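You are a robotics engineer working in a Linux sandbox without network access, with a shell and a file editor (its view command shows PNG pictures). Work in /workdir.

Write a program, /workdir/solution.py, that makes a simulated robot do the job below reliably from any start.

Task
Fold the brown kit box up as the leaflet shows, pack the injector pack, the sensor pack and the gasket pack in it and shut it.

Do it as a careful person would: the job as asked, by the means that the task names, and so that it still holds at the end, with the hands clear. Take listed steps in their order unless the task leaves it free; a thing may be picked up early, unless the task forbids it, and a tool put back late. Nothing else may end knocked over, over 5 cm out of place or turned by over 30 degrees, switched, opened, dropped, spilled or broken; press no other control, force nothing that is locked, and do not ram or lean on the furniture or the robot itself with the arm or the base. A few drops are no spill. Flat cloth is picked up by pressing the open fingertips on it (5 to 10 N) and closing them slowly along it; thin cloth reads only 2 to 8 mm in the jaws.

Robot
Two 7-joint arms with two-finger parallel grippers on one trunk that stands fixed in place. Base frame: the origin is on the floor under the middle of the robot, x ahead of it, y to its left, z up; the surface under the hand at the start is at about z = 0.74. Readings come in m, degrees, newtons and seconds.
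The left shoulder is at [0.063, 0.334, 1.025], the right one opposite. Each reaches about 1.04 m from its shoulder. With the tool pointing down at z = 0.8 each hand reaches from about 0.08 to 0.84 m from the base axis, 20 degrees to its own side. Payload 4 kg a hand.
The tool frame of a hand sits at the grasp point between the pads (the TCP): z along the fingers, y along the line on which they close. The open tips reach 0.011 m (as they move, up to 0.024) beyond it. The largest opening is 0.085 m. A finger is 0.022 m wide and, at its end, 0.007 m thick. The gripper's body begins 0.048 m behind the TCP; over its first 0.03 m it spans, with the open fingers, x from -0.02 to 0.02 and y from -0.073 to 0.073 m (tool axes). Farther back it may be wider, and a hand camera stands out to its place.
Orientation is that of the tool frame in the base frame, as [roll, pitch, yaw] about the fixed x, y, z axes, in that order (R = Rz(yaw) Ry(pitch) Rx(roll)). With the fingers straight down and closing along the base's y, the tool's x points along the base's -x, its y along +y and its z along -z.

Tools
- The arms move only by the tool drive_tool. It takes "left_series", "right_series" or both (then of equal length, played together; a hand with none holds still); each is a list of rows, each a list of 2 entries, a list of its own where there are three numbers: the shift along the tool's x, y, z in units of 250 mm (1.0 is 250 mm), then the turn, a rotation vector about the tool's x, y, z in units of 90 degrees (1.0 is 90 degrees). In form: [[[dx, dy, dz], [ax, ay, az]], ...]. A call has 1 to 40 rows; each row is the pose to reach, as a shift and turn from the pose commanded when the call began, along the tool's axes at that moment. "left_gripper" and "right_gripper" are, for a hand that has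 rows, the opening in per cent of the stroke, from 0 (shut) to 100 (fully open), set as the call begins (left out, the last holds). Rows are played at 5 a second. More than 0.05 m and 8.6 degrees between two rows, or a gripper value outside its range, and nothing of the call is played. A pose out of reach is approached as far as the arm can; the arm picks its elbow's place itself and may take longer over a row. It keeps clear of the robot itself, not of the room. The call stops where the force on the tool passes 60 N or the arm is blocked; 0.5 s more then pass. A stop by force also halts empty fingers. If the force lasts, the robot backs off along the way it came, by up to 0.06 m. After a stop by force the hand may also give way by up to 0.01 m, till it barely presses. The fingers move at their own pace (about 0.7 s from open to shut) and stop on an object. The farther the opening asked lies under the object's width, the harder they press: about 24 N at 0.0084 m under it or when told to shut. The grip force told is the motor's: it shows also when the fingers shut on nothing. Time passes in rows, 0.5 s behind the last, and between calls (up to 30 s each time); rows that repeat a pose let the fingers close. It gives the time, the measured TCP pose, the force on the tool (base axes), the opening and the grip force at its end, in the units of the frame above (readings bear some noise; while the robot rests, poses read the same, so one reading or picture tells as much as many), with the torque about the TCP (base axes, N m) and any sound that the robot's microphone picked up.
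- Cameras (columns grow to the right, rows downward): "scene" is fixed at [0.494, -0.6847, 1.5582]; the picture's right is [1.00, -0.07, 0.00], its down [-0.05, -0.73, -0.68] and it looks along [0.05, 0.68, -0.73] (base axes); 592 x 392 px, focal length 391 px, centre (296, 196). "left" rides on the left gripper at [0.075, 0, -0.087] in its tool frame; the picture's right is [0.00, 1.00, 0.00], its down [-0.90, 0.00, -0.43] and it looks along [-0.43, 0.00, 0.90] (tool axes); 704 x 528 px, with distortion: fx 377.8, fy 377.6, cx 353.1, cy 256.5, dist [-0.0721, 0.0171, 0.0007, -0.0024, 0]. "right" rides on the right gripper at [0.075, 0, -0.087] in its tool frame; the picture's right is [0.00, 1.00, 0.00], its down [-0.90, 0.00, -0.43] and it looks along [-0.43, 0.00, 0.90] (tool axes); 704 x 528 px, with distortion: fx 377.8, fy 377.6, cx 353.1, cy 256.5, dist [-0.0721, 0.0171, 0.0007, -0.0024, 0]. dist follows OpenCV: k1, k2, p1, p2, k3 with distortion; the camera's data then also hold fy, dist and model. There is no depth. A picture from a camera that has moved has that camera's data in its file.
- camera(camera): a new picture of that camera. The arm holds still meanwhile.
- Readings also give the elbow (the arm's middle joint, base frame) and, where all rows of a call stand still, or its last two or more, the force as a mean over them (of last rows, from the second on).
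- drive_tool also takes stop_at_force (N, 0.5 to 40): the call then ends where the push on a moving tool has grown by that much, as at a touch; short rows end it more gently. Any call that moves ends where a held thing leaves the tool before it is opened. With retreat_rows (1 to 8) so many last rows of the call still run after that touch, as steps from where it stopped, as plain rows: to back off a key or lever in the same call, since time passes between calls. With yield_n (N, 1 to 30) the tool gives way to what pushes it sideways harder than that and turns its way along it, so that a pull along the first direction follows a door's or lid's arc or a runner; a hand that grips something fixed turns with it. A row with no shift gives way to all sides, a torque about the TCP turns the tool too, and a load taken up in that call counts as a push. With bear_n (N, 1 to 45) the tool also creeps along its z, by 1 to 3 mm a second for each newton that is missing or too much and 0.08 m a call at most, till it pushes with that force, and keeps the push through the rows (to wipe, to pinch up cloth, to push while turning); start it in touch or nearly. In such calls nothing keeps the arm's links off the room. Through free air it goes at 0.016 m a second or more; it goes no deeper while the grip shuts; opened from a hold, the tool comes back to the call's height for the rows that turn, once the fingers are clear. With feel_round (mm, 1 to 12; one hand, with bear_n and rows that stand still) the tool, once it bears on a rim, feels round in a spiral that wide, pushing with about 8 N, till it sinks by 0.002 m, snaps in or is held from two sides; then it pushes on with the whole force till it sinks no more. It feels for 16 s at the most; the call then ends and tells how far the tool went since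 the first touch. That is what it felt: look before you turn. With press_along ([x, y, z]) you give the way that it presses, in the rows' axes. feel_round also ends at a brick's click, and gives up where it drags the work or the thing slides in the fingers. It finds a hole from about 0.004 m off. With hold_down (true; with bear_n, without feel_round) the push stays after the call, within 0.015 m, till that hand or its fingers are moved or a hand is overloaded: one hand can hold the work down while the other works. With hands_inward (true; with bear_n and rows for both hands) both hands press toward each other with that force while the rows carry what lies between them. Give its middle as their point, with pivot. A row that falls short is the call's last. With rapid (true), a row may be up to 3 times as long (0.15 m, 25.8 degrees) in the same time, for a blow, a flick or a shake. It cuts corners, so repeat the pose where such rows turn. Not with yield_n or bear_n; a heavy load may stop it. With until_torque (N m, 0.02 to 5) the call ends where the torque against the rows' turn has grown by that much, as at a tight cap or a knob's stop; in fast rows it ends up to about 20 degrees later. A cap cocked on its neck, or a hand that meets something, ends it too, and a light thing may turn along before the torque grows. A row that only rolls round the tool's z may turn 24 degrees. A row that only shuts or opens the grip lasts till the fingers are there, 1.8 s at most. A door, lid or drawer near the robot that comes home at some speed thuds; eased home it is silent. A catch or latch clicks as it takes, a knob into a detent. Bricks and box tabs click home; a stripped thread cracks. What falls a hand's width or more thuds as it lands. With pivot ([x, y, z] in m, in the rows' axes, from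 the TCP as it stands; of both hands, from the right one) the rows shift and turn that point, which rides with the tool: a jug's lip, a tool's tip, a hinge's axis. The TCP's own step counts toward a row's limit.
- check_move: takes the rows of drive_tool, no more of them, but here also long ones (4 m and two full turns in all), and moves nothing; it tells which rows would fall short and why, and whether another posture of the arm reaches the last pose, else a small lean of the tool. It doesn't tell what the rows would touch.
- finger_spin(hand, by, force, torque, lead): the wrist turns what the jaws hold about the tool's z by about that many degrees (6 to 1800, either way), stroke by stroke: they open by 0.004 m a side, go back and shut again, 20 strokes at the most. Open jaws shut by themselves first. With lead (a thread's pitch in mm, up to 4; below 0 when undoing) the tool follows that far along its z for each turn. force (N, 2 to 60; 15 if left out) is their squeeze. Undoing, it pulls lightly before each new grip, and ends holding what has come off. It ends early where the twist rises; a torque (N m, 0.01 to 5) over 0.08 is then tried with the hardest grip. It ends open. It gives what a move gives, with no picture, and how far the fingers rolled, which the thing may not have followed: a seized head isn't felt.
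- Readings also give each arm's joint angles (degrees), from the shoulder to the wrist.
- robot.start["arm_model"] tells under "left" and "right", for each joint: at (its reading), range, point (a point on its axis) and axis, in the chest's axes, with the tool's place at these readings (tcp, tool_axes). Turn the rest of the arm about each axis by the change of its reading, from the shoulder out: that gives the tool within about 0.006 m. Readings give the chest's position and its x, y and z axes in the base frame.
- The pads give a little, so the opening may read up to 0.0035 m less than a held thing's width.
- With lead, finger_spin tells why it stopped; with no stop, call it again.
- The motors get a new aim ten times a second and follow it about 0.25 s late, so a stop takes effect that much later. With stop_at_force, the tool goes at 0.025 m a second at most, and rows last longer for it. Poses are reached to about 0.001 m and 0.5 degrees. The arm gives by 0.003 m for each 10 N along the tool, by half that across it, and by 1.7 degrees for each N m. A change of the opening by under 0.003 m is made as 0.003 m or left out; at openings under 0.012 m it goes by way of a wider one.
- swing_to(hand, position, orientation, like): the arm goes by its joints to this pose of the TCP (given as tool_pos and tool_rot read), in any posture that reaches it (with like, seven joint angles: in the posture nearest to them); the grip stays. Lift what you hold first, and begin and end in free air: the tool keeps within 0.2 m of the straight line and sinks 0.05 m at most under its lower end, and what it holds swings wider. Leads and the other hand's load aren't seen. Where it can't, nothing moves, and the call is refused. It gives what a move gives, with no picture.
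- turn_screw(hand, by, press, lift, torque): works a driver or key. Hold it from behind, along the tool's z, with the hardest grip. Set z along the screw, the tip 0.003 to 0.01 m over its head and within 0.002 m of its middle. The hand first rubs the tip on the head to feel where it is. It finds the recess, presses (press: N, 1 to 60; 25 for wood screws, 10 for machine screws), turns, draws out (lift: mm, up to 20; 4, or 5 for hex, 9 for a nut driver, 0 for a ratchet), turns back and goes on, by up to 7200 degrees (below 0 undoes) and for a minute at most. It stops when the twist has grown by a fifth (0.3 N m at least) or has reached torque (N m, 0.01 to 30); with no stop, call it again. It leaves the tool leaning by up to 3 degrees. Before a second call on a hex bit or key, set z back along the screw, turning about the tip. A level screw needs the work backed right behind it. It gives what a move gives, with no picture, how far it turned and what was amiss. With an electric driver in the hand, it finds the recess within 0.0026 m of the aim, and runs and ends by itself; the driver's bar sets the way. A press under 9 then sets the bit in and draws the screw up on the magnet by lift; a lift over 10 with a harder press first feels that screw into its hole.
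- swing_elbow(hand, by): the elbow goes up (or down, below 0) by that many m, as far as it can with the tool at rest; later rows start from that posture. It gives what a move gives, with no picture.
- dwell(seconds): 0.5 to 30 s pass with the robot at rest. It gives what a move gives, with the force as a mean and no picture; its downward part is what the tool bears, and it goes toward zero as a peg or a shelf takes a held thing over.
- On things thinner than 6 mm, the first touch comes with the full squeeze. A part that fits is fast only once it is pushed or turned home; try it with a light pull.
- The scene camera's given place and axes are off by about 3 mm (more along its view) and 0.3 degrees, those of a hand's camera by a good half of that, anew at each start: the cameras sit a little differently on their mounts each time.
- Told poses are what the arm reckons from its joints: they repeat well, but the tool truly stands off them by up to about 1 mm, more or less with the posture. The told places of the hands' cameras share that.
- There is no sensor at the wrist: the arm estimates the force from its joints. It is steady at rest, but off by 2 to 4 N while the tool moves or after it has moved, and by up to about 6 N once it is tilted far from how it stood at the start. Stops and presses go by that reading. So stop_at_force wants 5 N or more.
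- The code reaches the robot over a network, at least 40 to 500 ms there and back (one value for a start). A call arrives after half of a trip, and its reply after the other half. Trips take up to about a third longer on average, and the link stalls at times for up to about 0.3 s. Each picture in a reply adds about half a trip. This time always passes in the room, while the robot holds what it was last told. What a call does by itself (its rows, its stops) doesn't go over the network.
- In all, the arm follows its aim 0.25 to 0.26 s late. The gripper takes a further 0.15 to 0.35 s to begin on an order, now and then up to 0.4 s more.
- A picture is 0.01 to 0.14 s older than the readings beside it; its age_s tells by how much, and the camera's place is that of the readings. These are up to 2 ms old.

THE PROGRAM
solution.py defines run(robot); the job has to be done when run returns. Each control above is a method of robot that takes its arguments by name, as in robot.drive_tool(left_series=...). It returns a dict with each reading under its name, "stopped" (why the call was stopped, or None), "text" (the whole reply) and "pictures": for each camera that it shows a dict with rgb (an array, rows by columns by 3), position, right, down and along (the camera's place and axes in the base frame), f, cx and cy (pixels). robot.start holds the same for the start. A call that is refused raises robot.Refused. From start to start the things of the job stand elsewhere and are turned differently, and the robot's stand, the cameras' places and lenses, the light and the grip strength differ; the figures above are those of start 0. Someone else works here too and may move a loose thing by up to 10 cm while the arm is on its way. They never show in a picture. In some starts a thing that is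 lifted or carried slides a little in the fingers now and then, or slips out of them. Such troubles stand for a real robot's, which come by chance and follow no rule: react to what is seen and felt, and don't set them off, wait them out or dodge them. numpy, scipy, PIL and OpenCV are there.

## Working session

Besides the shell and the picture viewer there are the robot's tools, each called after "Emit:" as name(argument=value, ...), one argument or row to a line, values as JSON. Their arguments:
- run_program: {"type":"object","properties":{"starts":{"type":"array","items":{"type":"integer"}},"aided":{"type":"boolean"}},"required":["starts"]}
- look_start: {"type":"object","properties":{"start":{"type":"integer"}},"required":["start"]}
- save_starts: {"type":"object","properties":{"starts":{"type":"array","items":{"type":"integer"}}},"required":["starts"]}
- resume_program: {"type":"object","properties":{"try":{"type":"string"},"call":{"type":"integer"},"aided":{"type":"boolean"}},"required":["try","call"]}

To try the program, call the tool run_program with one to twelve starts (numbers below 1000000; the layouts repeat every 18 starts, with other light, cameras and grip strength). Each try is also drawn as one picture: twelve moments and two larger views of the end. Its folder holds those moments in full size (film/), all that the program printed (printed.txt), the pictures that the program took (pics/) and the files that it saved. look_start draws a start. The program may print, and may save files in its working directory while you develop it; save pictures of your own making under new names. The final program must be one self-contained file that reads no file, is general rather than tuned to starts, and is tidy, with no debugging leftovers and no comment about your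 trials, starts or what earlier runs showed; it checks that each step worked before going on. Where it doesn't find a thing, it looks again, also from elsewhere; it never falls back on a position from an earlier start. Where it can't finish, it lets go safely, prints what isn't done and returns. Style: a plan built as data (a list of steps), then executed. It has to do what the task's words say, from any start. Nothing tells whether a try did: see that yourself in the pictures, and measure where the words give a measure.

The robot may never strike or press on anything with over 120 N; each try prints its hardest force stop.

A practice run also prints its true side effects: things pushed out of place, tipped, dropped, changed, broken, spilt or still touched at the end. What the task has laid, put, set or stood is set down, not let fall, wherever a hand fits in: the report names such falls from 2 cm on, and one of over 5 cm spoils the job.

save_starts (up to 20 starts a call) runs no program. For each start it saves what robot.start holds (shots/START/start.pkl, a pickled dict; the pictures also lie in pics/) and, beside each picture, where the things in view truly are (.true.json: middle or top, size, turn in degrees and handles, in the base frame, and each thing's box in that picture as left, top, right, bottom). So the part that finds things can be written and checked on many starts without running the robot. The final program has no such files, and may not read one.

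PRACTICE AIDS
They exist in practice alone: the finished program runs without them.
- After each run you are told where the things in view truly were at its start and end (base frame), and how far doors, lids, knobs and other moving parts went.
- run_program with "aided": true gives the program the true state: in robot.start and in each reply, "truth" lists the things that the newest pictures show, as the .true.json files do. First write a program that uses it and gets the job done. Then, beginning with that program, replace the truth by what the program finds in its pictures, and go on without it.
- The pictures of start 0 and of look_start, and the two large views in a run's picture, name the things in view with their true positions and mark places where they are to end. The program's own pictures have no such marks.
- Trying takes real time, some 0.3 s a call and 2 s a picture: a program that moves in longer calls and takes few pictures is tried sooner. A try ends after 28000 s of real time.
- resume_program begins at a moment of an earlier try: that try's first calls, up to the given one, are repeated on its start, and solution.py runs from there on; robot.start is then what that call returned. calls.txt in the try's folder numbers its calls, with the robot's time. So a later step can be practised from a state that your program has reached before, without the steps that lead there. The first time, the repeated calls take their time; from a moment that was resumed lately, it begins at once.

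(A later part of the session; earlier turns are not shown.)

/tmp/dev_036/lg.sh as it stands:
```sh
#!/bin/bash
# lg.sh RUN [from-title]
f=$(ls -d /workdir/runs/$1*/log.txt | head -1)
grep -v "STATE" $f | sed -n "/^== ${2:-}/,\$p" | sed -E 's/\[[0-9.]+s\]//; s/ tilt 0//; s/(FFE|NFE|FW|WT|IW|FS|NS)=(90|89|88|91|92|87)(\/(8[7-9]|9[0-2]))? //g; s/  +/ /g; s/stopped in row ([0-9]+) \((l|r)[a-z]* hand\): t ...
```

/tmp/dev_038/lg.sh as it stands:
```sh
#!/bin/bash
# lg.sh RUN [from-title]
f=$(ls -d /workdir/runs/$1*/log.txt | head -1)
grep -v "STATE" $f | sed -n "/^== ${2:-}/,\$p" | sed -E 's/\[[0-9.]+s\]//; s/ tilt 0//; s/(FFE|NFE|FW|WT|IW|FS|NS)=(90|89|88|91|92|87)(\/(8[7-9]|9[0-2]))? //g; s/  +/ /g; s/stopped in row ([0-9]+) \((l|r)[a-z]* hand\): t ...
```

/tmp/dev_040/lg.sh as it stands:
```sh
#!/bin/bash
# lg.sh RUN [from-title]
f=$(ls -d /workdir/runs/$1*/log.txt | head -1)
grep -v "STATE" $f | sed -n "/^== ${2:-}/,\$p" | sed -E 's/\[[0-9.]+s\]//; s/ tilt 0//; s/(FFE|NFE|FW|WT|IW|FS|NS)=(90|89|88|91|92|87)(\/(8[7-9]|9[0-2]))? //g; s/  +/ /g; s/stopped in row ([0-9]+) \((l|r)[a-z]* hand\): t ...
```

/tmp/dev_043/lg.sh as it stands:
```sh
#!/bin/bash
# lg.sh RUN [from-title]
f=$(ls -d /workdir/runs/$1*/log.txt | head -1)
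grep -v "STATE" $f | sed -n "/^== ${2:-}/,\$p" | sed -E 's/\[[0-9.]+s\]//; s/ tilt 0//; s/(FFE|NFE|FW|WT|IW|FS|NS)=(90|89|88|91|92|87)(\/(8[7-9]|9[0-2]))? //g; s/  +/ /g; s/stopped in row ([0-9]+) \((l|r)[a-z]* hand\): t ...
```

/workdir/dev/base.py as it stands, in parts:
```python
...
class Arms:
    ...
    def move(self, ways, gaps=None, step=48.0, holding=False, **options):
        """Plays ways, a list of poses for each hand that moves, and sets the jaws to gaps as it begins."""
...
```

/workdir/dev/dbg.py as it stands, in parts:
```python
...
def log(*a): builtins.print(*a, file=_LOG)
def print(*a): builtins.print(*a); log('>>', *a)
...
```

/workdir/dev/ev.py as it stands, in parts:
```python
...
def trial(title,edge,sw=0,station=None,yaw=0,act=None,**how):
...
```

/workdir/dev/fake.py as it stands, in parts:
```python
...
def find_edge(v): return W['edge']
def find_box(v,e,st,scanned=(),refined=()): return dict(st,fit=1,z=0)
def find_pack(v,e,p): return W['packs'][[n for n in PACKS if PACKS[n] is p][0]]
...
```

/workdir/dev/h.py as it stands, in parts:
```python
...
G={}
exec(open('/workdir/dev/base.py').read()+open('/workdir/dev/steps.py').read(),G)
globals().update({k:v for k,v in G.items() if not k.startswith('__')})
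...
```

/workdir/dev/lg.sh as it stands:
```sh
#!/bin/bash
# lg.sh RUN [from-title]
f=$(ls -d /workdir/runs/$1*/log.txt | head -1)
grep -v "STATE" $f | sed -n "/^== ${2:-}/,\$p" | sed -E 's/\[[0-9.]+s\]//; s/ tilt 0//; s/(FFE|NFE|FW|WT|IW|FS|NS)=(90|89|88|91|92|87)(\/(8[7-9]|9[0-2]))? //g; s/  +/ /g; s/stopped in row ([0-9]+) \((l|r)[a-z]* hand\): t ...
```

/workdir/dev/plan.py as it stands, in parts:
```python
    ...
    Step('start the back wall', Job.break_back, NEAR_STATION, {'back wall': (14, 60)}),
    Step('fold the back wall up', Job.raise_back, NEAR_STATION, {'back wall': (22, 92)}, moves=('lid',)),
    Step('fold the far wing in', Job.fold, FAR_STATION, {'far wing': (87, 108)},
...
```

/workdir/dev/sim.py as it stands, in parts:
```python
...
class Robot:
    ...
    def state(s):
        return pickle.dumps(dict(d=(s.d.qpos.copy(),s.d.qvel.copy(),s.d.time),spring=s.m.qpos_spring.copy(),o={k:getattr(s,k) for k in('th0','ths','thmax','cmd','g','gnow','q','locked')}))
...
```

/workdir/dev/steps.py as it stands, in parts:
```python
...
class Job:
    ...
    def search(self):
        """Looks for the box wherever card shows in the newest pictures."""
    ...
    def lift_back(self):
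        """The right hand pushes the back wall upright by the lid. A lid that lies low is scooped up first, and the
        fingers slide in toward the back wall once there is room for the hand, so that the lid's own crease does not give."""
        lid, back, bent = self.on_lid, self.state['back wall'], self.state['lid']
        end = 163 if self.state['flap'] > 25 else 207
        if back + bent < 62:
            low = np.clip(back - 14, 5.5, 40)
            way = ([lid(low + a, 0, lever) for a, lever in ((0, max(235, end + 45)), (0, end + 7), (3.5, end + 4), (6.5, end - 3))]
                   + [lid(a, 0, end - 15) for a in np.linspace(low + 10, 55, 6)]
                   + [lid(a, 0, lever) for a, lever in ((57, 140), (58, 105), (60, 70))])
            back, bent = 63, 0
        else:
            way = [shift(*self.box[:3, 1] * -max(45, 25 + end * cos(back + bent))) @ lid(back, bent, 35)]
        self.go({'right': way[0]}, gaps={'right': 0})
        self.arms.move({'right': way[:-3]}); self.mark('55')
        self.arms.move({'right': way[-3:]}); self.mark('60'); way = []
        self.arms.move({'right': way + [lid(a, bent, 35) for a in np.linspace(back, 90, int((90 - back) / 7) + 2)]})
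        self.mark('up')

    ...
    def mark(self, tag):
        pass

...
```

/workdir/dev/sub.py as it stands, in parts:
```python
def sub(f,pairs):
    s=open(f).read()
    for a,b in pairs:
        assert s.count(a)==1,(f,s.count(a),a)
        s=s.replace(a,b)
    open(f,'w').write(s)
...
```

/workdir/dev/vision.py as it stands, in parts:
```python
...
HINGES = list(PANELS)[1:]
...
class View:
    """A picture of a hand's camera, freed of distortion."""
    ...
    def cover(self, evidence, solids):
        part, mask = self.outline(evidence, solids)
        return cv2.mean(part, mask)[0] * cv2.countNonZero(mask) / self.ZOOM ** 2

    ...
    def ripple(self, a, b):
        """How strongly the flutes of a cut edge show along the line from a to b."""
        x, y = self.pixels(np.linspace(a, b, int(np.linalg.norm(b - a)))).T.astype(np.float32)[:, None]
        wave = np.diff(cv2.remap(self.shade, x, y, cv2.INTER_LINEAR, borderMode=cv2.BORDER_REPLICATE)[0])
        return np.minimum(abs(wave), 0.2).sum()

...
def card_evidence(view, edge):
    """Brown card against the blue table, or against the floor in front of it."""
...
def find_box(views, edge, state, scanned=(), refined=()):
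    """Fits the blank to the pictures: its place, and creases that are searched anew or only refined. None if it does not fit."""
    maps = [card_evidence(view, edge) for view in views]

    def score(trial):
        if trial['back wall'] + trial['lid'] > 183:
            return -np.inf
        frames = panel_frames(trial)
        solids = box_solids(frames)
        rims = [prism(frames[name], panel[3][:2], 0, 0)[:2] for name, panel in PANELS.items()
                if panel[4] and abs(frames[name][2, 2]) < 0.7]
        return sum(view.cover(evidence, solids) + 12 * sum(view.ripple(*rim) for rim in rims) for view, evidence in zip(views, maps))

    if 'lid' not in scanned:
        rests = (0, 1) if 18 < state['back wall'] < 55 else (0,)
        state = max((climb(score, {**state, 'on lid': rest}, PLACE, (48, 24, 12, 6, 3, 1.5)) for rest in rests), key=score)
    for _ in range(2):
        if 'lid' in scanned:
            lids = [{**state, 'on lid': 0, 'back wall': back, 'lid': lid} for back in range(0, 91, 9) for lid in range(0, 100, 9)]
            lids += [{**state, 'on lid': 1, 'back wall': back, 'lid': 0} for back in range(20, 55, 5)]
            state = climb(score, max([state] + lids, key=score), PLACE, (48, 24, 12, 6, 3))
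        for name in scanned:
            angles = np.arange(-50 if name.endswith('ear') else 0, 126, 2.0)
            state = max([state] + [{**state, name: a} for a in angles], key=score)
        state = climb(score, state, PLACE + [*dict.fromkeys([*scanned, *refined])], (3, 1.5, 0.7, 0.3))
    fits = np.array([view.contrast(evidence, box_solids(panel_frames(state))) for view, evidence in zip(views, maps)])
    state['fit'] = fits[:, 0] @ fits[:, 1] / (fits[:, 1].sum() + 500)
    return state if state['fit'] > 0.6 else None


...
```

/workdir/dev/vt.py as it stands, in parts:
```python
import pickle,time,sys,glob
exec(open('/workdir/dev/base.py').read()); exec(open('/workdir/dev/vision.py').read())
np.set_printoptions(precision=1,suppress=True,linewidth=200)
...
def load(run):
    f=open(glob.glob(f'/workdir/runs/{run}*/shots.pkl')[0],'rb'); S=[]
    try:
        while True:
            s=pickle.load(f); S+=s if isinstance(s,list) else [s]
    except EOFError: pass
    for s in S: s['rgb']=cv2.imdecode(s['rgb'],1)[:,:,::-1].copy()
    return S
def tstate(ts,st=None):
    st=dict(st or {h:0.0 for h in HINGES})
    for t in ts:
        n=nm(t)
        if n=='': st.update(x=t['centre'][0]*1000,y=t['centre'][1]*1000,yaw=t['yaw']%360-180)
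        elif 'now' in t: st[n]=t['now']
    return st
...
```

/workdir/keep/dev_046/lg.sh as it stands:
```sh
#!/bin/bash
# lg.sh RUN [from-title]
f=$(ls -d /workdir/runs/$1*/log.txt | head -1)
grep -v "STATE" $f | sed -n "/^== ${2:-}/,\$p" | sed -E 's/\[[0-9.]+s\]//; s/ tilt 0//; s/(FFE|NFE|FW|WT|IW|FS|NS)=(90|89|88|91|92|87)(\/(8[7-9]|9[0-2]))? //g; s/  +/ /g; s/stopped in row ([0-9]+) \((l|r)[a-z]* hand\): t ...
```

View /tmp/v.png

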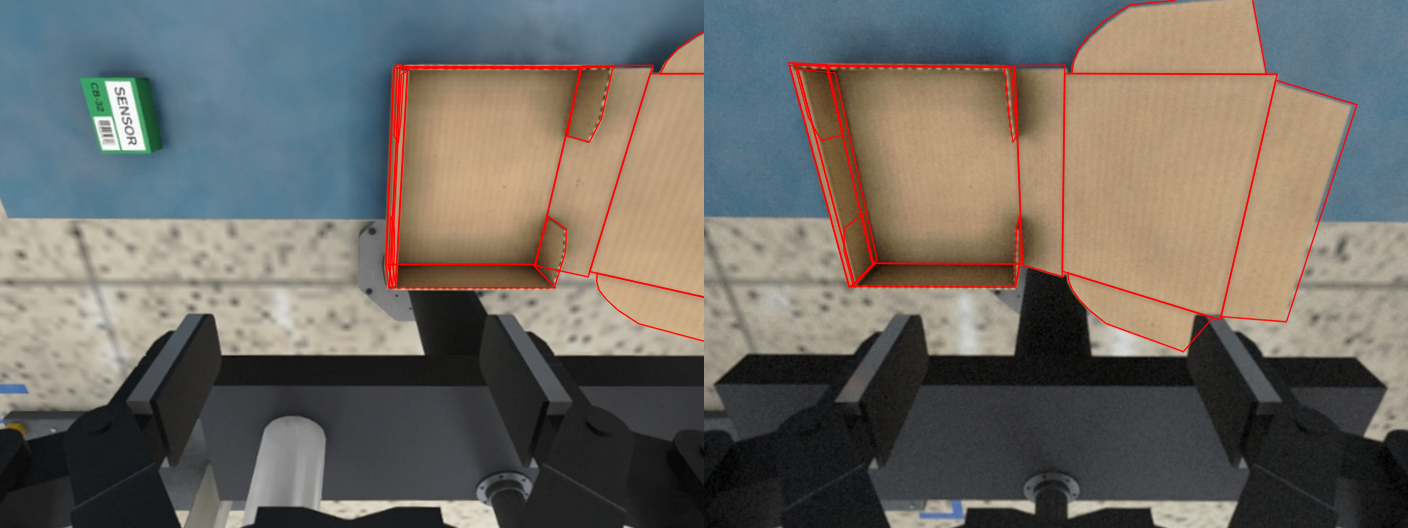

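```bash
cd /workdir; cat > /tmp/e3.py <<'EOF'
exec(open('/workdir/dev/sub.py').read())
S='/workdir/dev/steps.py'
sub(S,[("""        self.arms.move({'right': way[:-3]}); self.mark('55')
        self.arms.move({'right': way[-3:]}); self.mark('60'); way = []
""","")])
sub('/workdir/dev/vision.py',[("""    maps = [card_evidence(view, edge) for view in views]
""","""    maps = [card_evidence(view, edge) for view in views]
    expected = state['lid']   # from above, the lid's angle and the back wall's are hard to tell apart
"""),
("""        return sum(view.cover(evidence, solids) + 12 * sum(view.ripple(*rim) for rim in rims) for view, evidence in zip(views, maps))
""","""        return sum(view.cover(evidence, solids) + 12 * sum(view.ripple(*rim) for rim in rims)
                   for view, evidence in zip(views, maps)) - 20 * abs(trial['lid'] - expected)
""")])
sub('/workdir/dev/plan.py',[("{'back wall': (22, 92)}","{'back wall': (25, 92)}")])
EOF
python3 /tmp/e3.py; cat > /tmp/v2.py <<'EOF'
exec(open('/workdir/dev/vt.py').read())
import re
for run,calls in (('046',(164,172,181,283)),('044',(164,172,181)),('043',(163,171))):
    S=load(run); L=open(glob.glob(f'/workdir/runs/{run}*/log.txt')[0]).read(); M=eval(re.search('STATE (.*)',L).group(1))['mount']
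    for i in range(len(S)-1):
        a,b=S[i],S[i+1]
        if b['call'] not in calls or b['hand']!='right': continue
        V=[View(p,np.array(M[p['hand']])) for p in (a,b)]; T=tstate(a['truth']+b['truth'],dict(b['state']))
        st=dict(b['state']); st['lid']=0 if st['lid']<80 else st['lid']
        r=find_box(V,402,st,['back wall','lid'],[n for n in HINGES if n not in b['locked'] and abs(st[n])>4])
        print(run,b['call'],'true',T['back wall'],T['lid'],'fit',r and (round(r['back wall']),round(r['lid']),r['on lid'],round(r['fit'],2)))
EOF
python3 /tmp/v2.py; CL=35 python3 dev/fake.py 4 7; python3 dev/mk.py
```

```text
046 164 true 32.0 3.4 fit (32, 0, 0, np.float64(0.93))
046 172 true 30.8 2.4 fit (31, 0, 0, np.float64(0.9))
046 181 true 30.0 2.0 fit (33, -5, 0, np.float64(0.91))
046 283 true 87.6 92.3 fit (88, 92, 0, np.float64(0.93))
044 164 true 26.0 21.6 fit (23, 25, 0, np.float64(0.92))
044 172 true 24.6 20.4 fit (22, 24, 0, np.float64(0.88))
044 181 true 21.7 16.1 fit (27, 1, 0, np.float64(0.88))
043 171 true 26.2 18.3 fit (24, 21, 0, np.float64(0.87))
--- 4 edge 303 The box is folded, packed and shut.
   t=515 calls=181 sen>[388. 440.] inj>[411.  20.] sen>[391.  86.] gas>[477.  77.]
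--- 7 edge 453 The box is folded, packed and shut.
   t=520 calls=181 inj>[563. 440.] inj>[561.  -9.] sen>[541.  57.] gas>[627.  48.]
1225 lines
```

```bash
cd /workdir; cat > /tmp/e4.py <<'EOF'
exec(open('/workdir/dev/sub.py').read())
sub('/workdir/dev/vision.py',[("""    state['fit'] = fits""","""    state['lid slope'] = state['back wall'] + state['lid']
    state['fit'] = fits""")])
sub('/workdir/dev/plan.py',[("{'back wall': (25, 92)}, moves=('lid',))","{'lid slope': (27, 120)}, moves=('back wall', 'lid'))")])
sub('/workdir/dev/fake.py',[("dict(st,fit=1,z=0)","{**st,'fit':1,'z':0,'lid slope':st['back wall']+st['lid']}")])
EOF
python3 /tmp/e4.py; python3 dev/fake.py 5; python3 dev/mk.py
```

```text
--- 5 edge 353 The box is folded, packed and shut.
   t=541 calls=190 gas>[ 538. -380.] inj>[686. 520.] inj>[461.  10.] sen>[441.  76.] gas>[527.  67.]
1226 lines
```

Emit:
run_program(
  starts=[40,41,43,44],
  aided=true,
)

```text
start 40: the program ran to its end; ended at 623 s after 254 calls; force stops 0; side effects: none; picture: runs/047_start40/film.png
truly, at the start (base frame, m): brown kit box middle [0.49, 0.054, 0.741], turned -171.0 degrees; injector pack middle [0.664, 0.347, 0.753], turned -114.0 degrees; brown kit box inside top [0.491, 0.052, 0.743], turned -171.0 degrees; sensor pack middle [0.432, 0.339, 0.753], turned -147.0 degrees; gasket pack middle [0.506, -0.424, 0.75], turned -170.0 degrees; brown kit box lid middle [0.523, -0.165, 0.741], turned to 0.0 degrees (shut 90.0, open 0.0); brown kit box lid flap middle [0.539, -0.268, 0.741], turned to 0.0 degrees (shut 90.0, open 0.0); brown kit box right lid wing middle [0.407, -0.186, 0.741], turned to 0.0 degrees (shut 90.0, open 0.0); brown kit box back wall middle [0.507, -0.058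, 0.741], turned to -0.0 degrees (shut 90.0, open 0.0); brown kit box left lid wing middle [0.64, -0.151, 0.741], turned to 0.0 degrees (shut 90.0, open 0.0); brown kit box right back ear middle [0.38, -0.077, 0.741], turned to 0.0 degrees (shut 90.0, open 0.0); brown kit box left back ear middle [0.634, -0.039, 0.741], turned to 0.0 degrees (shut 90.0, open 0.0); brown kit box inner wall middle [0.465, 0.224, 0.741], turned to -0.0 degrees (shut 90.0, open 0.0); brown kit box wall top middle [0.469, 0.195, 0.741], turned to -0.0 degrees (shut 90.0, open 0.0); brown kit box front wall middle [0.474, 0.166, 0.741], turned to -0.0 degrees (shut 90.0, open 0.0); brown kit box left front ear middle [0.6, 0.184, 0.741], turned to -0.0 degrees (shut 90.0, open 0.0)
truly, at the end (base frame, m): brown kit box middle [0.432, 0.07, 0.741], turned 180.0 degrees; brown kit box wall top middle [0.433, 0.153, 0.795], turned to 87.1 degrees (shut 90.0, open 0.0); brown kit box back wall middle [0.431, -0.018, 0.768], turned to 87.6 degrees (shut 90.0, open 0.0); brown kit box left back ear middle [0.504, -0.014, 0.768], turned to 89.4 degrees (shut 90.0, open 0.0); brown kit box lid flap middle [0.433, 0.145, 0.774], turned to 87.7 degrees (shut 90.0, open 0.0); brown kit box front wall middle [0.433, 0.157, 0.768], turned to 89.5 degrees (shut 90.0, open 0.0); brown kit box inner wall middle [0.433, 0.15, 0.769], turned to 92.1 degrees (shut 90.0, open 0.0); brown kit box lid middle [0.432, 0.063, 0.795], turned to 91.9 degrees (shut 90.0, open 0.0); brown kit box left front ear middle [0.505, 0.153, 0.768], turned to 89.6 degrees (shut 90.0, open 0.0); brown kit box left lid wing middle [0.528, 0.066, 0.775], turned to 93.6 degrees (shut 90.0, open 0.0); brown kit box left side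 middle [0.534, 0.069, 0.768], turned to 89.3 degrees (shut 90.0, open 0.0); brown kit box right lid wing middle [0.337, 0.067, 0.775], turned to 95.2 degrees (shut 90.0, open 0.0); brown kit box right side middle [0.331, 0.071, 0.768], turned to 90.1 degrees (shut 90.0, open 0.0); kit box leaflet middle [0.796, -0.03, 0.873], turned -84.0 degrees
truly, parts that move: brown kit box lid turns from 90 (shut) to 0 (open) degrees: 0 at the start, -0.7 to 91.9 on the way, 91.9 at the end; brown kit box lid flap turns from 90 (shut) to 0 (open) degrees: 0 at the start, -0.1 to 114 on the way, 87.7 at the end; brown kit box right lid wing turns from 90 (shut) to 0 (open) degrees: 0 at the start, 0 to 167.5 on the way, 95.2 at the end; brown kit box back wall turns from 90 (shut) to 0 (open) degrees: -0 at the start, -0.1 to 89.5 on the way, 87.6 at the end; brown kit box left lid wing turns from 90 (shut) to 0 (open) degrees: 0 at the start, 0 to 165.5 on the way, 93.6 at the end; brown kit box right back ear turns from 90 (shut) to 0 (open) degrees: 0 at the start, -66 to 149.5 on the way, 89.5 at the end; brown kit box left back ear turns from 90 (shut) to 0 (open) degrees: 0 at the start, -47.1 to 151.9 on the way, 89.4 at the end; brown kit box inner wall turns from 90 (shut) to 0 (open) degrees: -0 at the start, -0 to 107.8 on the way, 92.1 at the end
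The box is folded, packed and shut.

start 41: the program ran to its end; ended at 702 s after 269 calls; force stops 0; side effects: none; picture: runs/047_start41/film.png
truly, at the start (base frame, m): brown kit box middle [0.507, 0.19, 0.741], turned 157.0 degrees; injector pack middle [0.786, 0.464, 0.753], turned 29.0 degrees; brown kit box inside top [0.507, 0.188, 0.743], turned 157.0 degrees; sensor pack middle [0.483, 0.518, 0.753], turned 86.0 degrees; gasket pack middle [0.55, -0.204, 0.75], turned -3.0 degrees; brown kit box right lid wing middle [0.312, 0.028, 0.741], turned to 0.0 degrees (shut 90.0, open 0.0); brown kit box lid middle [0.422, -0.014, 0.741], turned to -0.0 degrees (shut 90.0, open 0.0); brown kit box back wall middle [0.464, 0.085, 0.741], turned to -0.0 degrees (shut 90.0, open 0.0); brown kit box right back ear middle [0.346, 0.135, 0.741], turned to 0.0 degrees (shut 90.0, open 0.0); brown kit box lid flap middle [0.382, -0.11, 0.741], turned to 0.0 degrees (shut 90.0, open 0.0); brown kit box left lid wing middle [0.53, -0.063, 0.741], turned to 0.0 degrees (shut 90.0, open 0.0); brown kit box left back ear middle [0.582, 0.037, 0.741], turned to 0.0 degrees (shut 90.0, open 0.0); brown kit box right side middle [0.389, 0.239, 0.741], turned to 0.0 degrees (shut 90.0, open 0.0); brown kit box right front ear middle [0.432, 0.343, 0.741], turned to -0.0 degrees (shut 90.0, open 0.0); brown kit box inner wall middle [0.574, 0.349, 0.741], turned to -0.0 degrees (shut 90.0, open 0.0); brown kit box left side middle [0.626, 0.141, 0.741], turned to 0.0 degrees (shut 90.0, open 0.0)
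truly, at the end (base frame, m): brown kit box middle [0.481, 0.064, 0.741], turned 180.0 degrees; brown kit box wall top middle [0.481, 0.147, 0.795], turned to 86.2 degrees (shut 90.0, open 0.0); brown kit box back wall middle [0.48, -0.024, 0.768], turned to 87.7 degrees (shut 90.0, open 0.0); brown kit box left back ear middle [0.553, -0.02, 0.768], turned to 89.5 degrees (shut 90.0, open 0.0); brown kit box lid flap middle [0.481, 0.139, 0.771], turned to 86.9 degrees (shut 90.0, open 0.0); brown kit box front wall middle [0.481, 0.15, 0.768], turned to 89.5 degrees (shut 90.0, open 0.0); brown kit box inner wall middle [0.481, 0.143, 0.769], turned to 93.0 degrees (shut 90.0, open 0.0); brown kit box lid middle [0.481, 0.056, 0.794], turned to 92.9 degrees (shut 90.0, open 0.0); brown kit box left front ear middle [0.553, 0.147, 0.768], turned to 89.6 degrees (shut 90.0, open 0.0); brown kit box left lid wing middle [0.576, 0.059, 0.773], turned to 94.3 degrees (shut 90.0, open 0.0); brown kit box left side middle [0.582, 0.063, 0.768], turned to 89.8 degrees (shut 90.0, open 0.0); brown kit box right lid wing middle [0.386, 0.06, 0.773], turned to 95.7 degrees (shut 90.0, open 0.0); brown kit box right side middle [0.379, 0.064, 0.768], turned to 89.9 degrees (shut 90.0, open 0.0); kit box leaflet middle [0.843, -0.028, 0.873], turned -88.0 degrees
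truly, parts that move: brown kit box right lid wing turns from 90 (shut) to 0 (open) degrees: 0 at the start, 0 to 168.1 on the way, 95.7 at the end; brown kit box lid turns from 90 (shut) to 0 (open) degrees: -0 at the start, -1 to 92.9 on the way, 92.9 at the end; brown kit box back wall turns from 90 (shut) to 0 (open) degrees: -0 at the start, -0.1 to 87.7 on the way, 87.7 at the end; brown kit box right back ear turns from 90 (shut) to 0 (open) degrees: 0 at the start, -55.7 to 151.4 on the way, 89.5 at the end; brown kit box lid flap turns from 90 (shut) to 0 (open) degrees: 0 at the start, -0.1 to 109.9 on the way, 86.9 at the end; brown kit box left lid wing turns from 90 (shut) to 0 (open) degrees: 0 at the start, 0 to 165.7 on the way, 94.3 at the end; brown kit box left back ear turns from 90 (shut) to 0 (open) degrees: 0 at the start, -41.3 to 151.8 on the way, 89.5 at the end; brown kit box right side turns from 90 (shut) to 0 (open) degrees: 0 at the start, 0 to 154 on the way, 89.9 at the end
The box is folded, packed and shut.

start 43: the program ran to its end; ended at 612 s after 253 calls; force stops 0; side effects: none; picture: runs/047_start43/film.png
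truly, at the start (base frame, m): brown kit box middle [0.652, 0.139, 0.741], turned 155.0 degrees; injector pack middle [0.673, 0.398, 0.753], turned 2.0 degrees; brown kit box inside top [0.651, 0.137, 0.743], turned 155.0 degrees; sensor pack middle [0.688, 0.514, 0.753], turned 125.0 degrees; gasket pack middle [0.678, -0.451, 0.75], turned -79.0 degrees; brown kit box right lid wing middle [0.451, -0.016, 0.741], turned to 0.0 degrees (shut 90.0, open 0.0); brown kit box lid middle [0.559, -0.062, 0.741], turned to 0.0 degrees (shut 90.0, open 0.0); brown kit box lid flap middle [0.515, -0.156, 0.741], turned to 0.0 degrees (shut 90.0, open 0.0); brown kit box right back ear middle [0.488, 0.091, 0.741], turned to 0.0 degrees (shut 90.0, open 0.0); brown kit box back wall middle [0.604, 0.036, 0.741], turned to -0.0 degrees (shut 90.0, open 0.0); brown kit box left lid wing middle [0.664, -0.114, 0.741], turned to 0.0 degrees (shut 90.0, open 0.0); brown kit box right side middle [0.535, 0.193, 0.741], turned to 0.0 degrees (shut 90.0, open 0.0); brown kit box right front ear middle [0.583, 0.295, 0.741], turned to -0.0 degrees (shut 90.0, open 0.0); brown kit box left back ear middle [0.721, -0.017, 0.741], turned to 0.0 degrees (shut 90.0, open 0.0); brown kit box left side middle [0.768, 0.085, 0.741], turned to 0.0 degrees (shut 90.0, open 0.0); brown kit box wall top middle [0.712, 0.269, 0.741], turned to -0.0 degrees (shut 90.0, open 0.0)
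truly, at the end (base frame, m): brown kit box middle [0.582, 0.044, 0.741], turned 180.0 degrees; brown kit box wall top middle [0.582, 0.128, 0.795], turned to 87.0 degrees (shut 90.0, open 0.0); brown kit box back wall middle [0.581, -0.043, 0.768], turned to 87.6 degrees (shut 90.0, open 0.0); brown kit box left back ear middle [0.654, -0.04, 0.768], turned to 89.5 degrees (shut 90.0, open 0.0); brown kit box lid flap middle [0.582, 0.119, 0.772], turned to 87.3 degrees (shut 90.0, open 0.0); brown kit box front wall middle [0.582, 0.131, 0.768], turned to 89.5 degrees (shut 90.0, open 0.0); brown kit box inner wall middle [0.582, 0.124, 0.769], turned to 92.2 degrees (shut 90.0, open 0.0); brown kit box lid middle [0.582, 0.037, 0.794], turned to 92.4 degrees (shut 90.0, open 0.0); brown kit box left front ear middle [0.655, 0.127, 0.768], turned to 89.6 degrees (shut 90.0, open 0.0); brown kit box left lid wing middle [0.678, 0.04, 0.774], turned to 93.0 degrees (shut 90.0, open 0.0); brown kit box left side middle [0.683, 0.044, 0.768], turned to 89.5 degrees (shut 90.0, open 0.0); brown kit box right lid wing middle [0.486, 0.041, 0.774], turned to 94.1 degrees (shut 90.0, open 0.0); brown kit box right side middle [0.48, 0.045, 0.768], turned to 89.8 degrees (shut 90.0, open 0.0); kit box leaflet middle [0.96, 0.171, 0.873], turned -73.0 degrees
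truly, parts that move: brown kit box right lid wing turns from 90 (shut) to 0 (open) degrees: 0 at the start, 0 to 166.1 on the way, 94.1 at the end; brown kit box lid turns from 90 (shut) to 0 (open) degrees: 0 at the start, -0.7 to 92.4 on the way, 92.4 at the end; brown kit box lid flap turns from 90 (shut) to 0 (open) degrees: 0 at the start, -0.1 to 108.4 on the way, 87.3 at the end; brown kit box right back ear turns from 90 (shut) to 0 (open) degrees: 0 at the start, -51.1 to 152.3 on the way, 89.5 at the end; brown kit box back wall turns from 90 (shut) to 0 (open) degrees: -0 at the start, -0 to 87.6 on the way, 87.6 at the end; brown kit box left lid wing turns from 90 (shut) to 0 (open) degrees: 0 at the start, 0 to 165.2 on the way, 93 at the end; brown kit box right side turns from 90 (shut) to 0 (open) degrees: 0 at the start, 0 to 152.7 on the way, 89.8 at the end; brown kit box right front ear turns from 90 (shut) to 0 (open) degrees: -0 at the start, -51.1 to 151.2 on the way, 89.6 at the end
The box is folded, packed and shut.

start 44: the program ran to its end; ended at 732 s after 277 calls; force stops 0; side effects: none; picture: runs/047_start44/film.png
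truly, at the start (base frame, m): brown kit box middle [0.655, 0.026, 0.741], turned 168.0 degrees; injector pack middle [0.696, 0.293, 0.753], turned 118.0 degrees; brown kit box inside top [0.655, 0.024, 0.743], turned 168.0 degrees; sensor pack middle [0.503, 0.254, 0.753], turned 41.0 degrees; gasket pack middle [0.591, -0.417, 0.75], turned -17.0 degrees; brown kit box right lid wing middle [0.493, -0.169, 0.741], turned to 0.0 degrees (shut 90.0, open 0.0); brown kit box lid middle [0.608, -0.191, 0.741], turned to 0.0 degrees (shut 90.0, open 0.0); brown kit box lid flap middle [0.586, -0.292, 0.741], turned to 0.0 degrees (shut 90.0, open 0.0); brown kit box right back ear middle [0.506, -0.057, 0.741], turned to 0.0 degrees (shut 90.0, open 0.0); brown kit box back wall middle [0.631, -0.085, 0.741], turned to -0.0 degrees (shut 90.0, open 0.0); brown kit box left lid wing middle [0.723, -0.219, 0.741], turned to 0.0 degrees (shut 90.0, open 0.0); brown kit box right front ear middle [0.554, 0.163, 0.741], turned to -0.0 degrees (shut 90.0, open 0.0); brown kit box right side middle [0.53, 0.053, 0.741], turned to 0.0 degrees (shut 90.0, open 0.0); brown kit box left back ear middle [0.757, -0.112, 0.741], turned to 0.0 degrees (shut 90.0, open 0.0); brown kit box inner wall middle [0.692, 0.194, 0.741], turned to -0.0 degrees (shut 90.0, open 0.0); brown kit box wall top middle [0.686, 0.165, 0.741], turned to -0.0 degrees (shut 90.0, open 0.0)
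truly, at the end (base frame, m): brown kit box middle [0.533, 0.054, 0.741], turned 180.0 degrees; brown kit box wall top middle [0.533, 0.137, 0.795], turned to 87.0 degrees (shut 90.0, open 0.0); brown kit box back wall middle [0.532, -0.034, 0.768], turned to 87.6 degrees (shut 90.0, open 0.0); brown kit box left back ear middle [0.604, -0.03, 0.768], turned to 89.5 degrees (shut 90.0, open 0.0); brown kit box lid flap middle [0.533, 0.129, 0.772], turned to 87.2 degrees (shut 90.0, open 0.0); brown kit box front wall middle [0.533, 0.14, 0.768], turned to 89.5 degrees (shut 90.0, open 0.0); brown kit box inner wall middle [0.533, 0.133, 0.769], turned to 92.3 degrees (shut 90.0, open 0.0); brown kit box lid middle [0.533, 0.046, 0.794], turned to 92.5 degrees (shut 90.0, open 0.0); brown kit box left front ear middle [0.606, 0.136, 0.768], turned to 89.6 degrees (shut 90.0, open 0.0); brown kit box left lid wing middle [0.628, 0.049, 0.774], turned to 94.7 degrees (shut 90.0, open 0.0); brown kit box left side middle [0.634, 0.053, 0.768], turned to 90.0 degrees (shut 90.0, open 0.0); brown kit box right lid wing middle [0.438, 0.05, 0.774], turned to 96.0 degrees (shut 90.0, open 0.0); brown kit box right side middle [0.431, 0.054, 0.768], turned to 89.7 degrees (shut 90.0, open 0.0)
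truly, parts that move: brown kit box right lid wing turns from 90 (shut) to 0 (open) degrees: 0 at the start, 0 to 168 on the way, 96 at the end; brown kit box lid turns from 90 (shut) to 0 (open) degrees: 0 at the start, -0.7 to 92.5 on the way, 92.5 at the end; brown kit box lid flap turns from 90 (shut) to 0 (open) degrees: 0 at the start, 0 to 110 on the way, 87.2 at the end; brown kit box right back ear turns from 90 (shut) to 0 (open) degrees: 0 at the start, -43.4 to 151 on the way, 89.5 at the end; brown kit box back wall turns from 90 (shut) to 0 (open) degrees: -0 at the start, -0.1 to 88 on the way, 87.6 at the end; brown kit box left lid wing turns from 90 (shut) to 0 (open) degrees: 0 at the start, 0 to 166.3 on the way, 94.7 at the end; brown kit box right front ear turns from 90 (shut) to 0 (open) degrees: -0 at the start, -43.5 to 151.8 on the way, 89.6 at the end; brown kit box right side turns from 90 (shut) to 0 (open) degrees: 0 at the start, 0 to 150.6 on the way, 89.7 at the end
The box is folded, packed and shut.
```

```bash
cd /workdir; cp -r dev keep/dev_047; for s in 40 41 43 44; do echo "--- $s"; dev/lg.sh 047_start$s | grep -E "^ !|>>|NONE| off " | grep -v held-left | cut -c1-150; dev/lg.sh 047_start$s "start the back" | sed -E 's/(FBE|NBE|IW|WT)=[0-9/]+ //g' | grep -E "^ (up|folded|set|off|in) |^ fit.* 0\.[67]|ONLID" | cut -c1-120; done
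```

```text
--- 40
 ! #113 heard: click, click
 off #204 left [-0.3 -1.4 -1.3] 0.3
 off #247 t=605 BW=86 FBE=89 FWG=94 F=92 L=80 NBE=89 box [-1.1 7.2] 0.4 l[-1 -1 2]g40.3 r[-1 0 1]g0.0
>> The box is folded, packed and shut.
 folded #131 t=317 BW=68 NWG=8 box [ 0.5 -0.9] 1.0 l[-3 1 22]g0.0 r[-3 -6 3]g0.0
 up #141 t=343 BW=64 L=56 NWG=1 box [-1. -1.2] -0.4 l[0 1 1]g9.6 r[ 0 -2 1]g0.0
 set #159 t=388 BW=20 FWG=38 L=12 NWG=1 box [ 0.7 -1.5] -0.6 tilt 32 l[-2 4 26]g86.6 r[ 7 -3 1]g0.0
 folded #161 t=396 BW=20 FWG=166 L=12 NWG=1 box [ 0.7 -1.5] -0.6 tilt 32 l[-3 4 26]g86.6 r[ 3 -1 4]g0.0
 set #174 t=427 BW=18 FWG=94 L=11 NWG=1 box [-1.3 -2.1] 0.1 tilt 29 l[1 0 0]g0.0 r[-4 -2 21]g0.0
 folded #176 t=436 BW=18 FWG=94 L=11 NWG=168 box [-0.3 -2.1] 0.1 tilt 29 l[-1 1 3]g0.0 r[-3 -2 21]g0.0
 set #189 t=467 BW=18 FWG=94 L=9 NWG=96 box [-1.2 -1.4] 0.4 tilt 27 l[-3 4 17]g0.0 r[ 0 -1 2]g0.0
 folded #191 t=475 BW=18 FWG=94 F=103 L=8 NWG=96 box [-0.2 -1. ] 0.4 tilt 26 l[-3 5 17]g0.0 r[ 0 -4 1]g0.0
 off #204 left [-0.3 -1.4 -1.3] 0.3
 up #240 t=590 BW=71 FWG=94 L=46 NWG=96 box [-1. -0.8] 0.4 l[-1 1 -1]g60.3 r[ 0 -3 0]g0.0
 in #246 t=604 BW=86 FWG=94 F=114 L=80 box [-1. 5.2] 0.4 l[-1 3 0]g40.7 r[-1 -5 1]g0.0
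 off #247 t=605 BW=86 FWG=94 F=92 L=80 box [-1.1 7.2] 0.4 l[-1 -1 2]g40.3 r[-1 0 1]g0.0
--- 41
 off #23 right [-0.7 0.4 1.4] 0.1
 off #25 right [ 0.4 -0.8 1.4] 0.1
 ! #121 heard: click, click
 off #210 right [0.2 0.7 1.4] 0.3
 off #212 left [1.5 0.2 0.7] 0.3
 off #220 left [1.5 0.2 1.2] 0.3
 off #262 t=682 BW=86 FBE=89 FWG=94 F=92 IW=93 L=81 NBE=89 WT=86 box [-1. 8.9] 0.0 l[-1 -2 1]g40.3 r[-2 0 1]g0.0
>> The box is folded, packed and shut.
 folded #135 t=348 BW=68 NWG=7 box [ 1.2 -0.8] 0.9 l[-1 -1 20]g0.0 r[-3 -2 0]g0.0
 up #145 t=376 BW=65 L=56 NWG=1 box [-0.3 -0.5] -0.1 l[3 1 2]g9.6 r[-3 -1 1]g0.0
 set #162 t=424 BW=20 FWG=38 L=12 NWG=1 box [ 1. -3.2] -1.1 tilt 32 l[-1 0 22]g86.4 r[ 4 -3 0]g0.0
 folded #164 t=431 BW=20 FWG=166 L=12 NWG=1 box [ 3. -3.2] -1.1 tilt 32 l[-3 -1 22]g86.7 r[ 1 -1 2]g0.0
 set #178 t=466 BW=18 FWG=95 L=11 NWG=1 box [-1. -2.1] 0.1 tilt 29 l[ 1 -1 2]g0.0 r[-6 -3 21]g0.0
 folded #180 t=475 BW=18 FWG=95 L=11 NWG=168 box [ 1. -1.1] 0.1 tilt 29 l[-3 -3 4]g0.0 r[-5 -2 21]g0.0
 set #194 t=511 BW=19 FWG=95 L=10 NWG=97 box [-0.7 -1.1] 0.0 tilt 29 l[-5 5 20]g0.0 r[-4 0 0]g0.0
 folded #196 t=519 BW=19 FWG=95 F=103 L=10 NWG=97 box [ 0.3 -0.8] 0.0 tilt 28 l[-4 5 19]g0.0 r[-2 -3 0]g0.0
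 off #210 right [0.2 0.7 1.4] 0.3
 off #212 left [1.5 0.2 0.7] 0.3
 off #220 left [1.5 0.2 1.2] 0.3
 up #255 t=667 BW=68 FWG=95 L=49 NWG=97 box [ 0. -0.1] 0.0 l[ 0 -1 2]g60.5 r[-3 -3 1]g0.0
 in #261 t=681 BW=87 FWG=94 F=110 L=81 box [-1. 4.9] 0.0 l[-2 2 3]g40.8 r[-2 -4 1]g0.0
 off #262 t=682 BW=86 FWG=94 F=92 L=81 box [-1. 8.9] 0.0 l[-1 -2 1]g40.3 r[-2 0 1]g0.0
--- 43
 off #90 right [-1.1 -1. -0.2] 0.2
 ! #117 heard: click, click
 off #119 right [-1.1 0.1 -1.1] 0.3
 off #246 t=594 BW=86 FBE=89 FWG=93 F=92 L=80 NBE=89 box [-2.6 8.2] 0.1 l[-1 -1 -1]g40.3 r[-1 -1 2]g0.0
>> The box is folded, packed and shut.
 folded #131 t=310 BW=66 NWG=7 box [ 1.3 -0.8] 0.4 l[-3 1 16]g0.0 r[-4 0 1]g0.0
 up #141 t=336 BW=62 L=57 NWG=1 box [-1. 1.6] 0.3 l[ 0 0 -1]g9.6 r[-2 -2 1]g0.0
 set #158 t=380 BW=18 FWG=36 L=12 NWG=1 box [ 1.5 -1.8] -1.0 tilt 31 l[-1 2 23]g86.3 r[ 7 -3 3]g0.0
 folded #160 t=388 BW=18 FWG=165 L=12 NWG=1 box [ 2.5 -1.8] -1.0 tilt 31 l[-4 3 23]g86.3 r[ 1 -2 5]g0.0
 set #174 t=419 BW=17 FWG=94 L=11 NWG=1 box [-0.7 -1.3] 0.1 tilt 28 l[0 1 0]g0.0 r[-7 -3 18]g0.0
 folded #176 t=428 BW=17 FWG=94 L=11 NWG=166 box [ 5.5 -0.3] -0.9 tilt 28 l[-1 2 4]g0.0 r[-3 -1 16]g0.0
 set #189 t=459 BW=17 FWG=94 L=9 NWG=95 box [-1.3 -0.5] -0.4 tilt 26 l[-5 3 16]g0.0 r[-1 -1 3]g0.0
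 folded #191 t=467 BW=17 FWG=94 F=100 L=8 NWG=95 box [5.7 1.8] -0.4 tilt 25 l[ 1 4 13]g0.0 r[-1 -4 1]g0.0
 up #239 t=579 BW=68 FWG=94 L=47 NWG=95 box [-0.6 1.2] 0.1 l[ 1 1 -1]g60.3 r[-1 -3 2]g0.0
 in #245 t=593 BW=86 FWG=93 F=108 L=81 box [-1.6 4.2] 0.1 l[-1 6 2]g40.8 r[-1 -5 3]g0.0
 off #246 t=594 BW=86 FWG=93 F=92 L=80 box [-2.6 8.2] 0.1 l[-1 -1 -1]g40.3 r[-1 -1 2]g0.0
--- 44
 off #26 right [-0.6 -1.1 -1. ] 0.2
 ! #136 heard: click, click
 off #228 left [ 1.2 -0.2 0.9] 0.1
 off #239 left [ 1.4 0.7 -0.5] 0.4
 off #250 right [-1.3 -0.6 1.3] 0.4
 off #270 t=712 BW=86 FBE=89 F=92 L=80 NBE=89 NWG=96 box [1. 8.6] 0.2 l[2 1 0]g40.3 r[-1 1 0]g0.0
>> The box is folded, packed and shut.
 folded #156 t=396 BW=64 NWG=7 box [ 2.4 -0.9] 1.0 l[-1 3 17]g0.0 r[-3 -4 1]g0.0
 up #166 t=425 BW=62 L=59 NWG=1 box [1.2 0.9] -0.3 l[2 4 1]g9.6 r[-2 -2 -1]g0.0
 set #183 t=473 BW=19 FWG=40 L=12 NWG=1 box [ 3.8 -3.2] -1.2 tilt 31 l[-3 4 23]g86.5 r[ 7 -3 1]g0.0
 folded #185 t=481 BW=19 FWG=166 L=12 NWG=1 box [ 4.8 -3.2] -1.2 tilt 31 l[-4 3 22]g86.5 r[ 1 -1 2]g0.0
 set #198 t=516 BW=18 FWG=95 L=11 NWG=1 box [ 0.6 -1.1] 0.0 tilt 29 l[1 1 0]g0.0 r[-7 -3 17]g0.0
 folded #200 t=525 BW=18 FWG=95 L=11 NWG=168 box [ 6.8 -0.1] -1.0 tilt 29 l[0 1 4]g0.0 r[-2 0 16]g0.0
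 set #213 t=560 BW=18 FWG=95 L=9 NWG=97 box [-0.2 -0.6] 0.8 tilt 28 l[-3 6 18]g0.0 r[0 2 2]g0.0
 folded #215 t=568 BW=18 FWG=95 F=103 L=8 NWG=97 box [ 1. -1.] -0.2 tilt 26 l[-3 6 17]g0.0 r[-1 -3 -1]g0.0
 off #228 left [ 1.2 -0.2 0.9] 0.1
 off #239 left [ 1.4 0.7 -0.5] 0.4
 off #250 right [-1.3 -0.6 1.3] 0.4
 up #263 t=695 BW=70 FWG=95 L=47 NWG=97 box [1. 0.6] 0.2 l[0 4 0]g60.4 r[ 1 -2 -1]g0.0
 in #269 t=710 BW=87 F=110 L=81 NWG=96 box [1. 5.6] 0.2 l[1 5 1]g40.9 r[-1 -5 1]g0.0
 off #270 t=712 BW=86 F=92 L=80 NWG=96 box [1. 8.6] 0.2 l[2 1 0]g40.3 r[-1 1 0]g0.0
```

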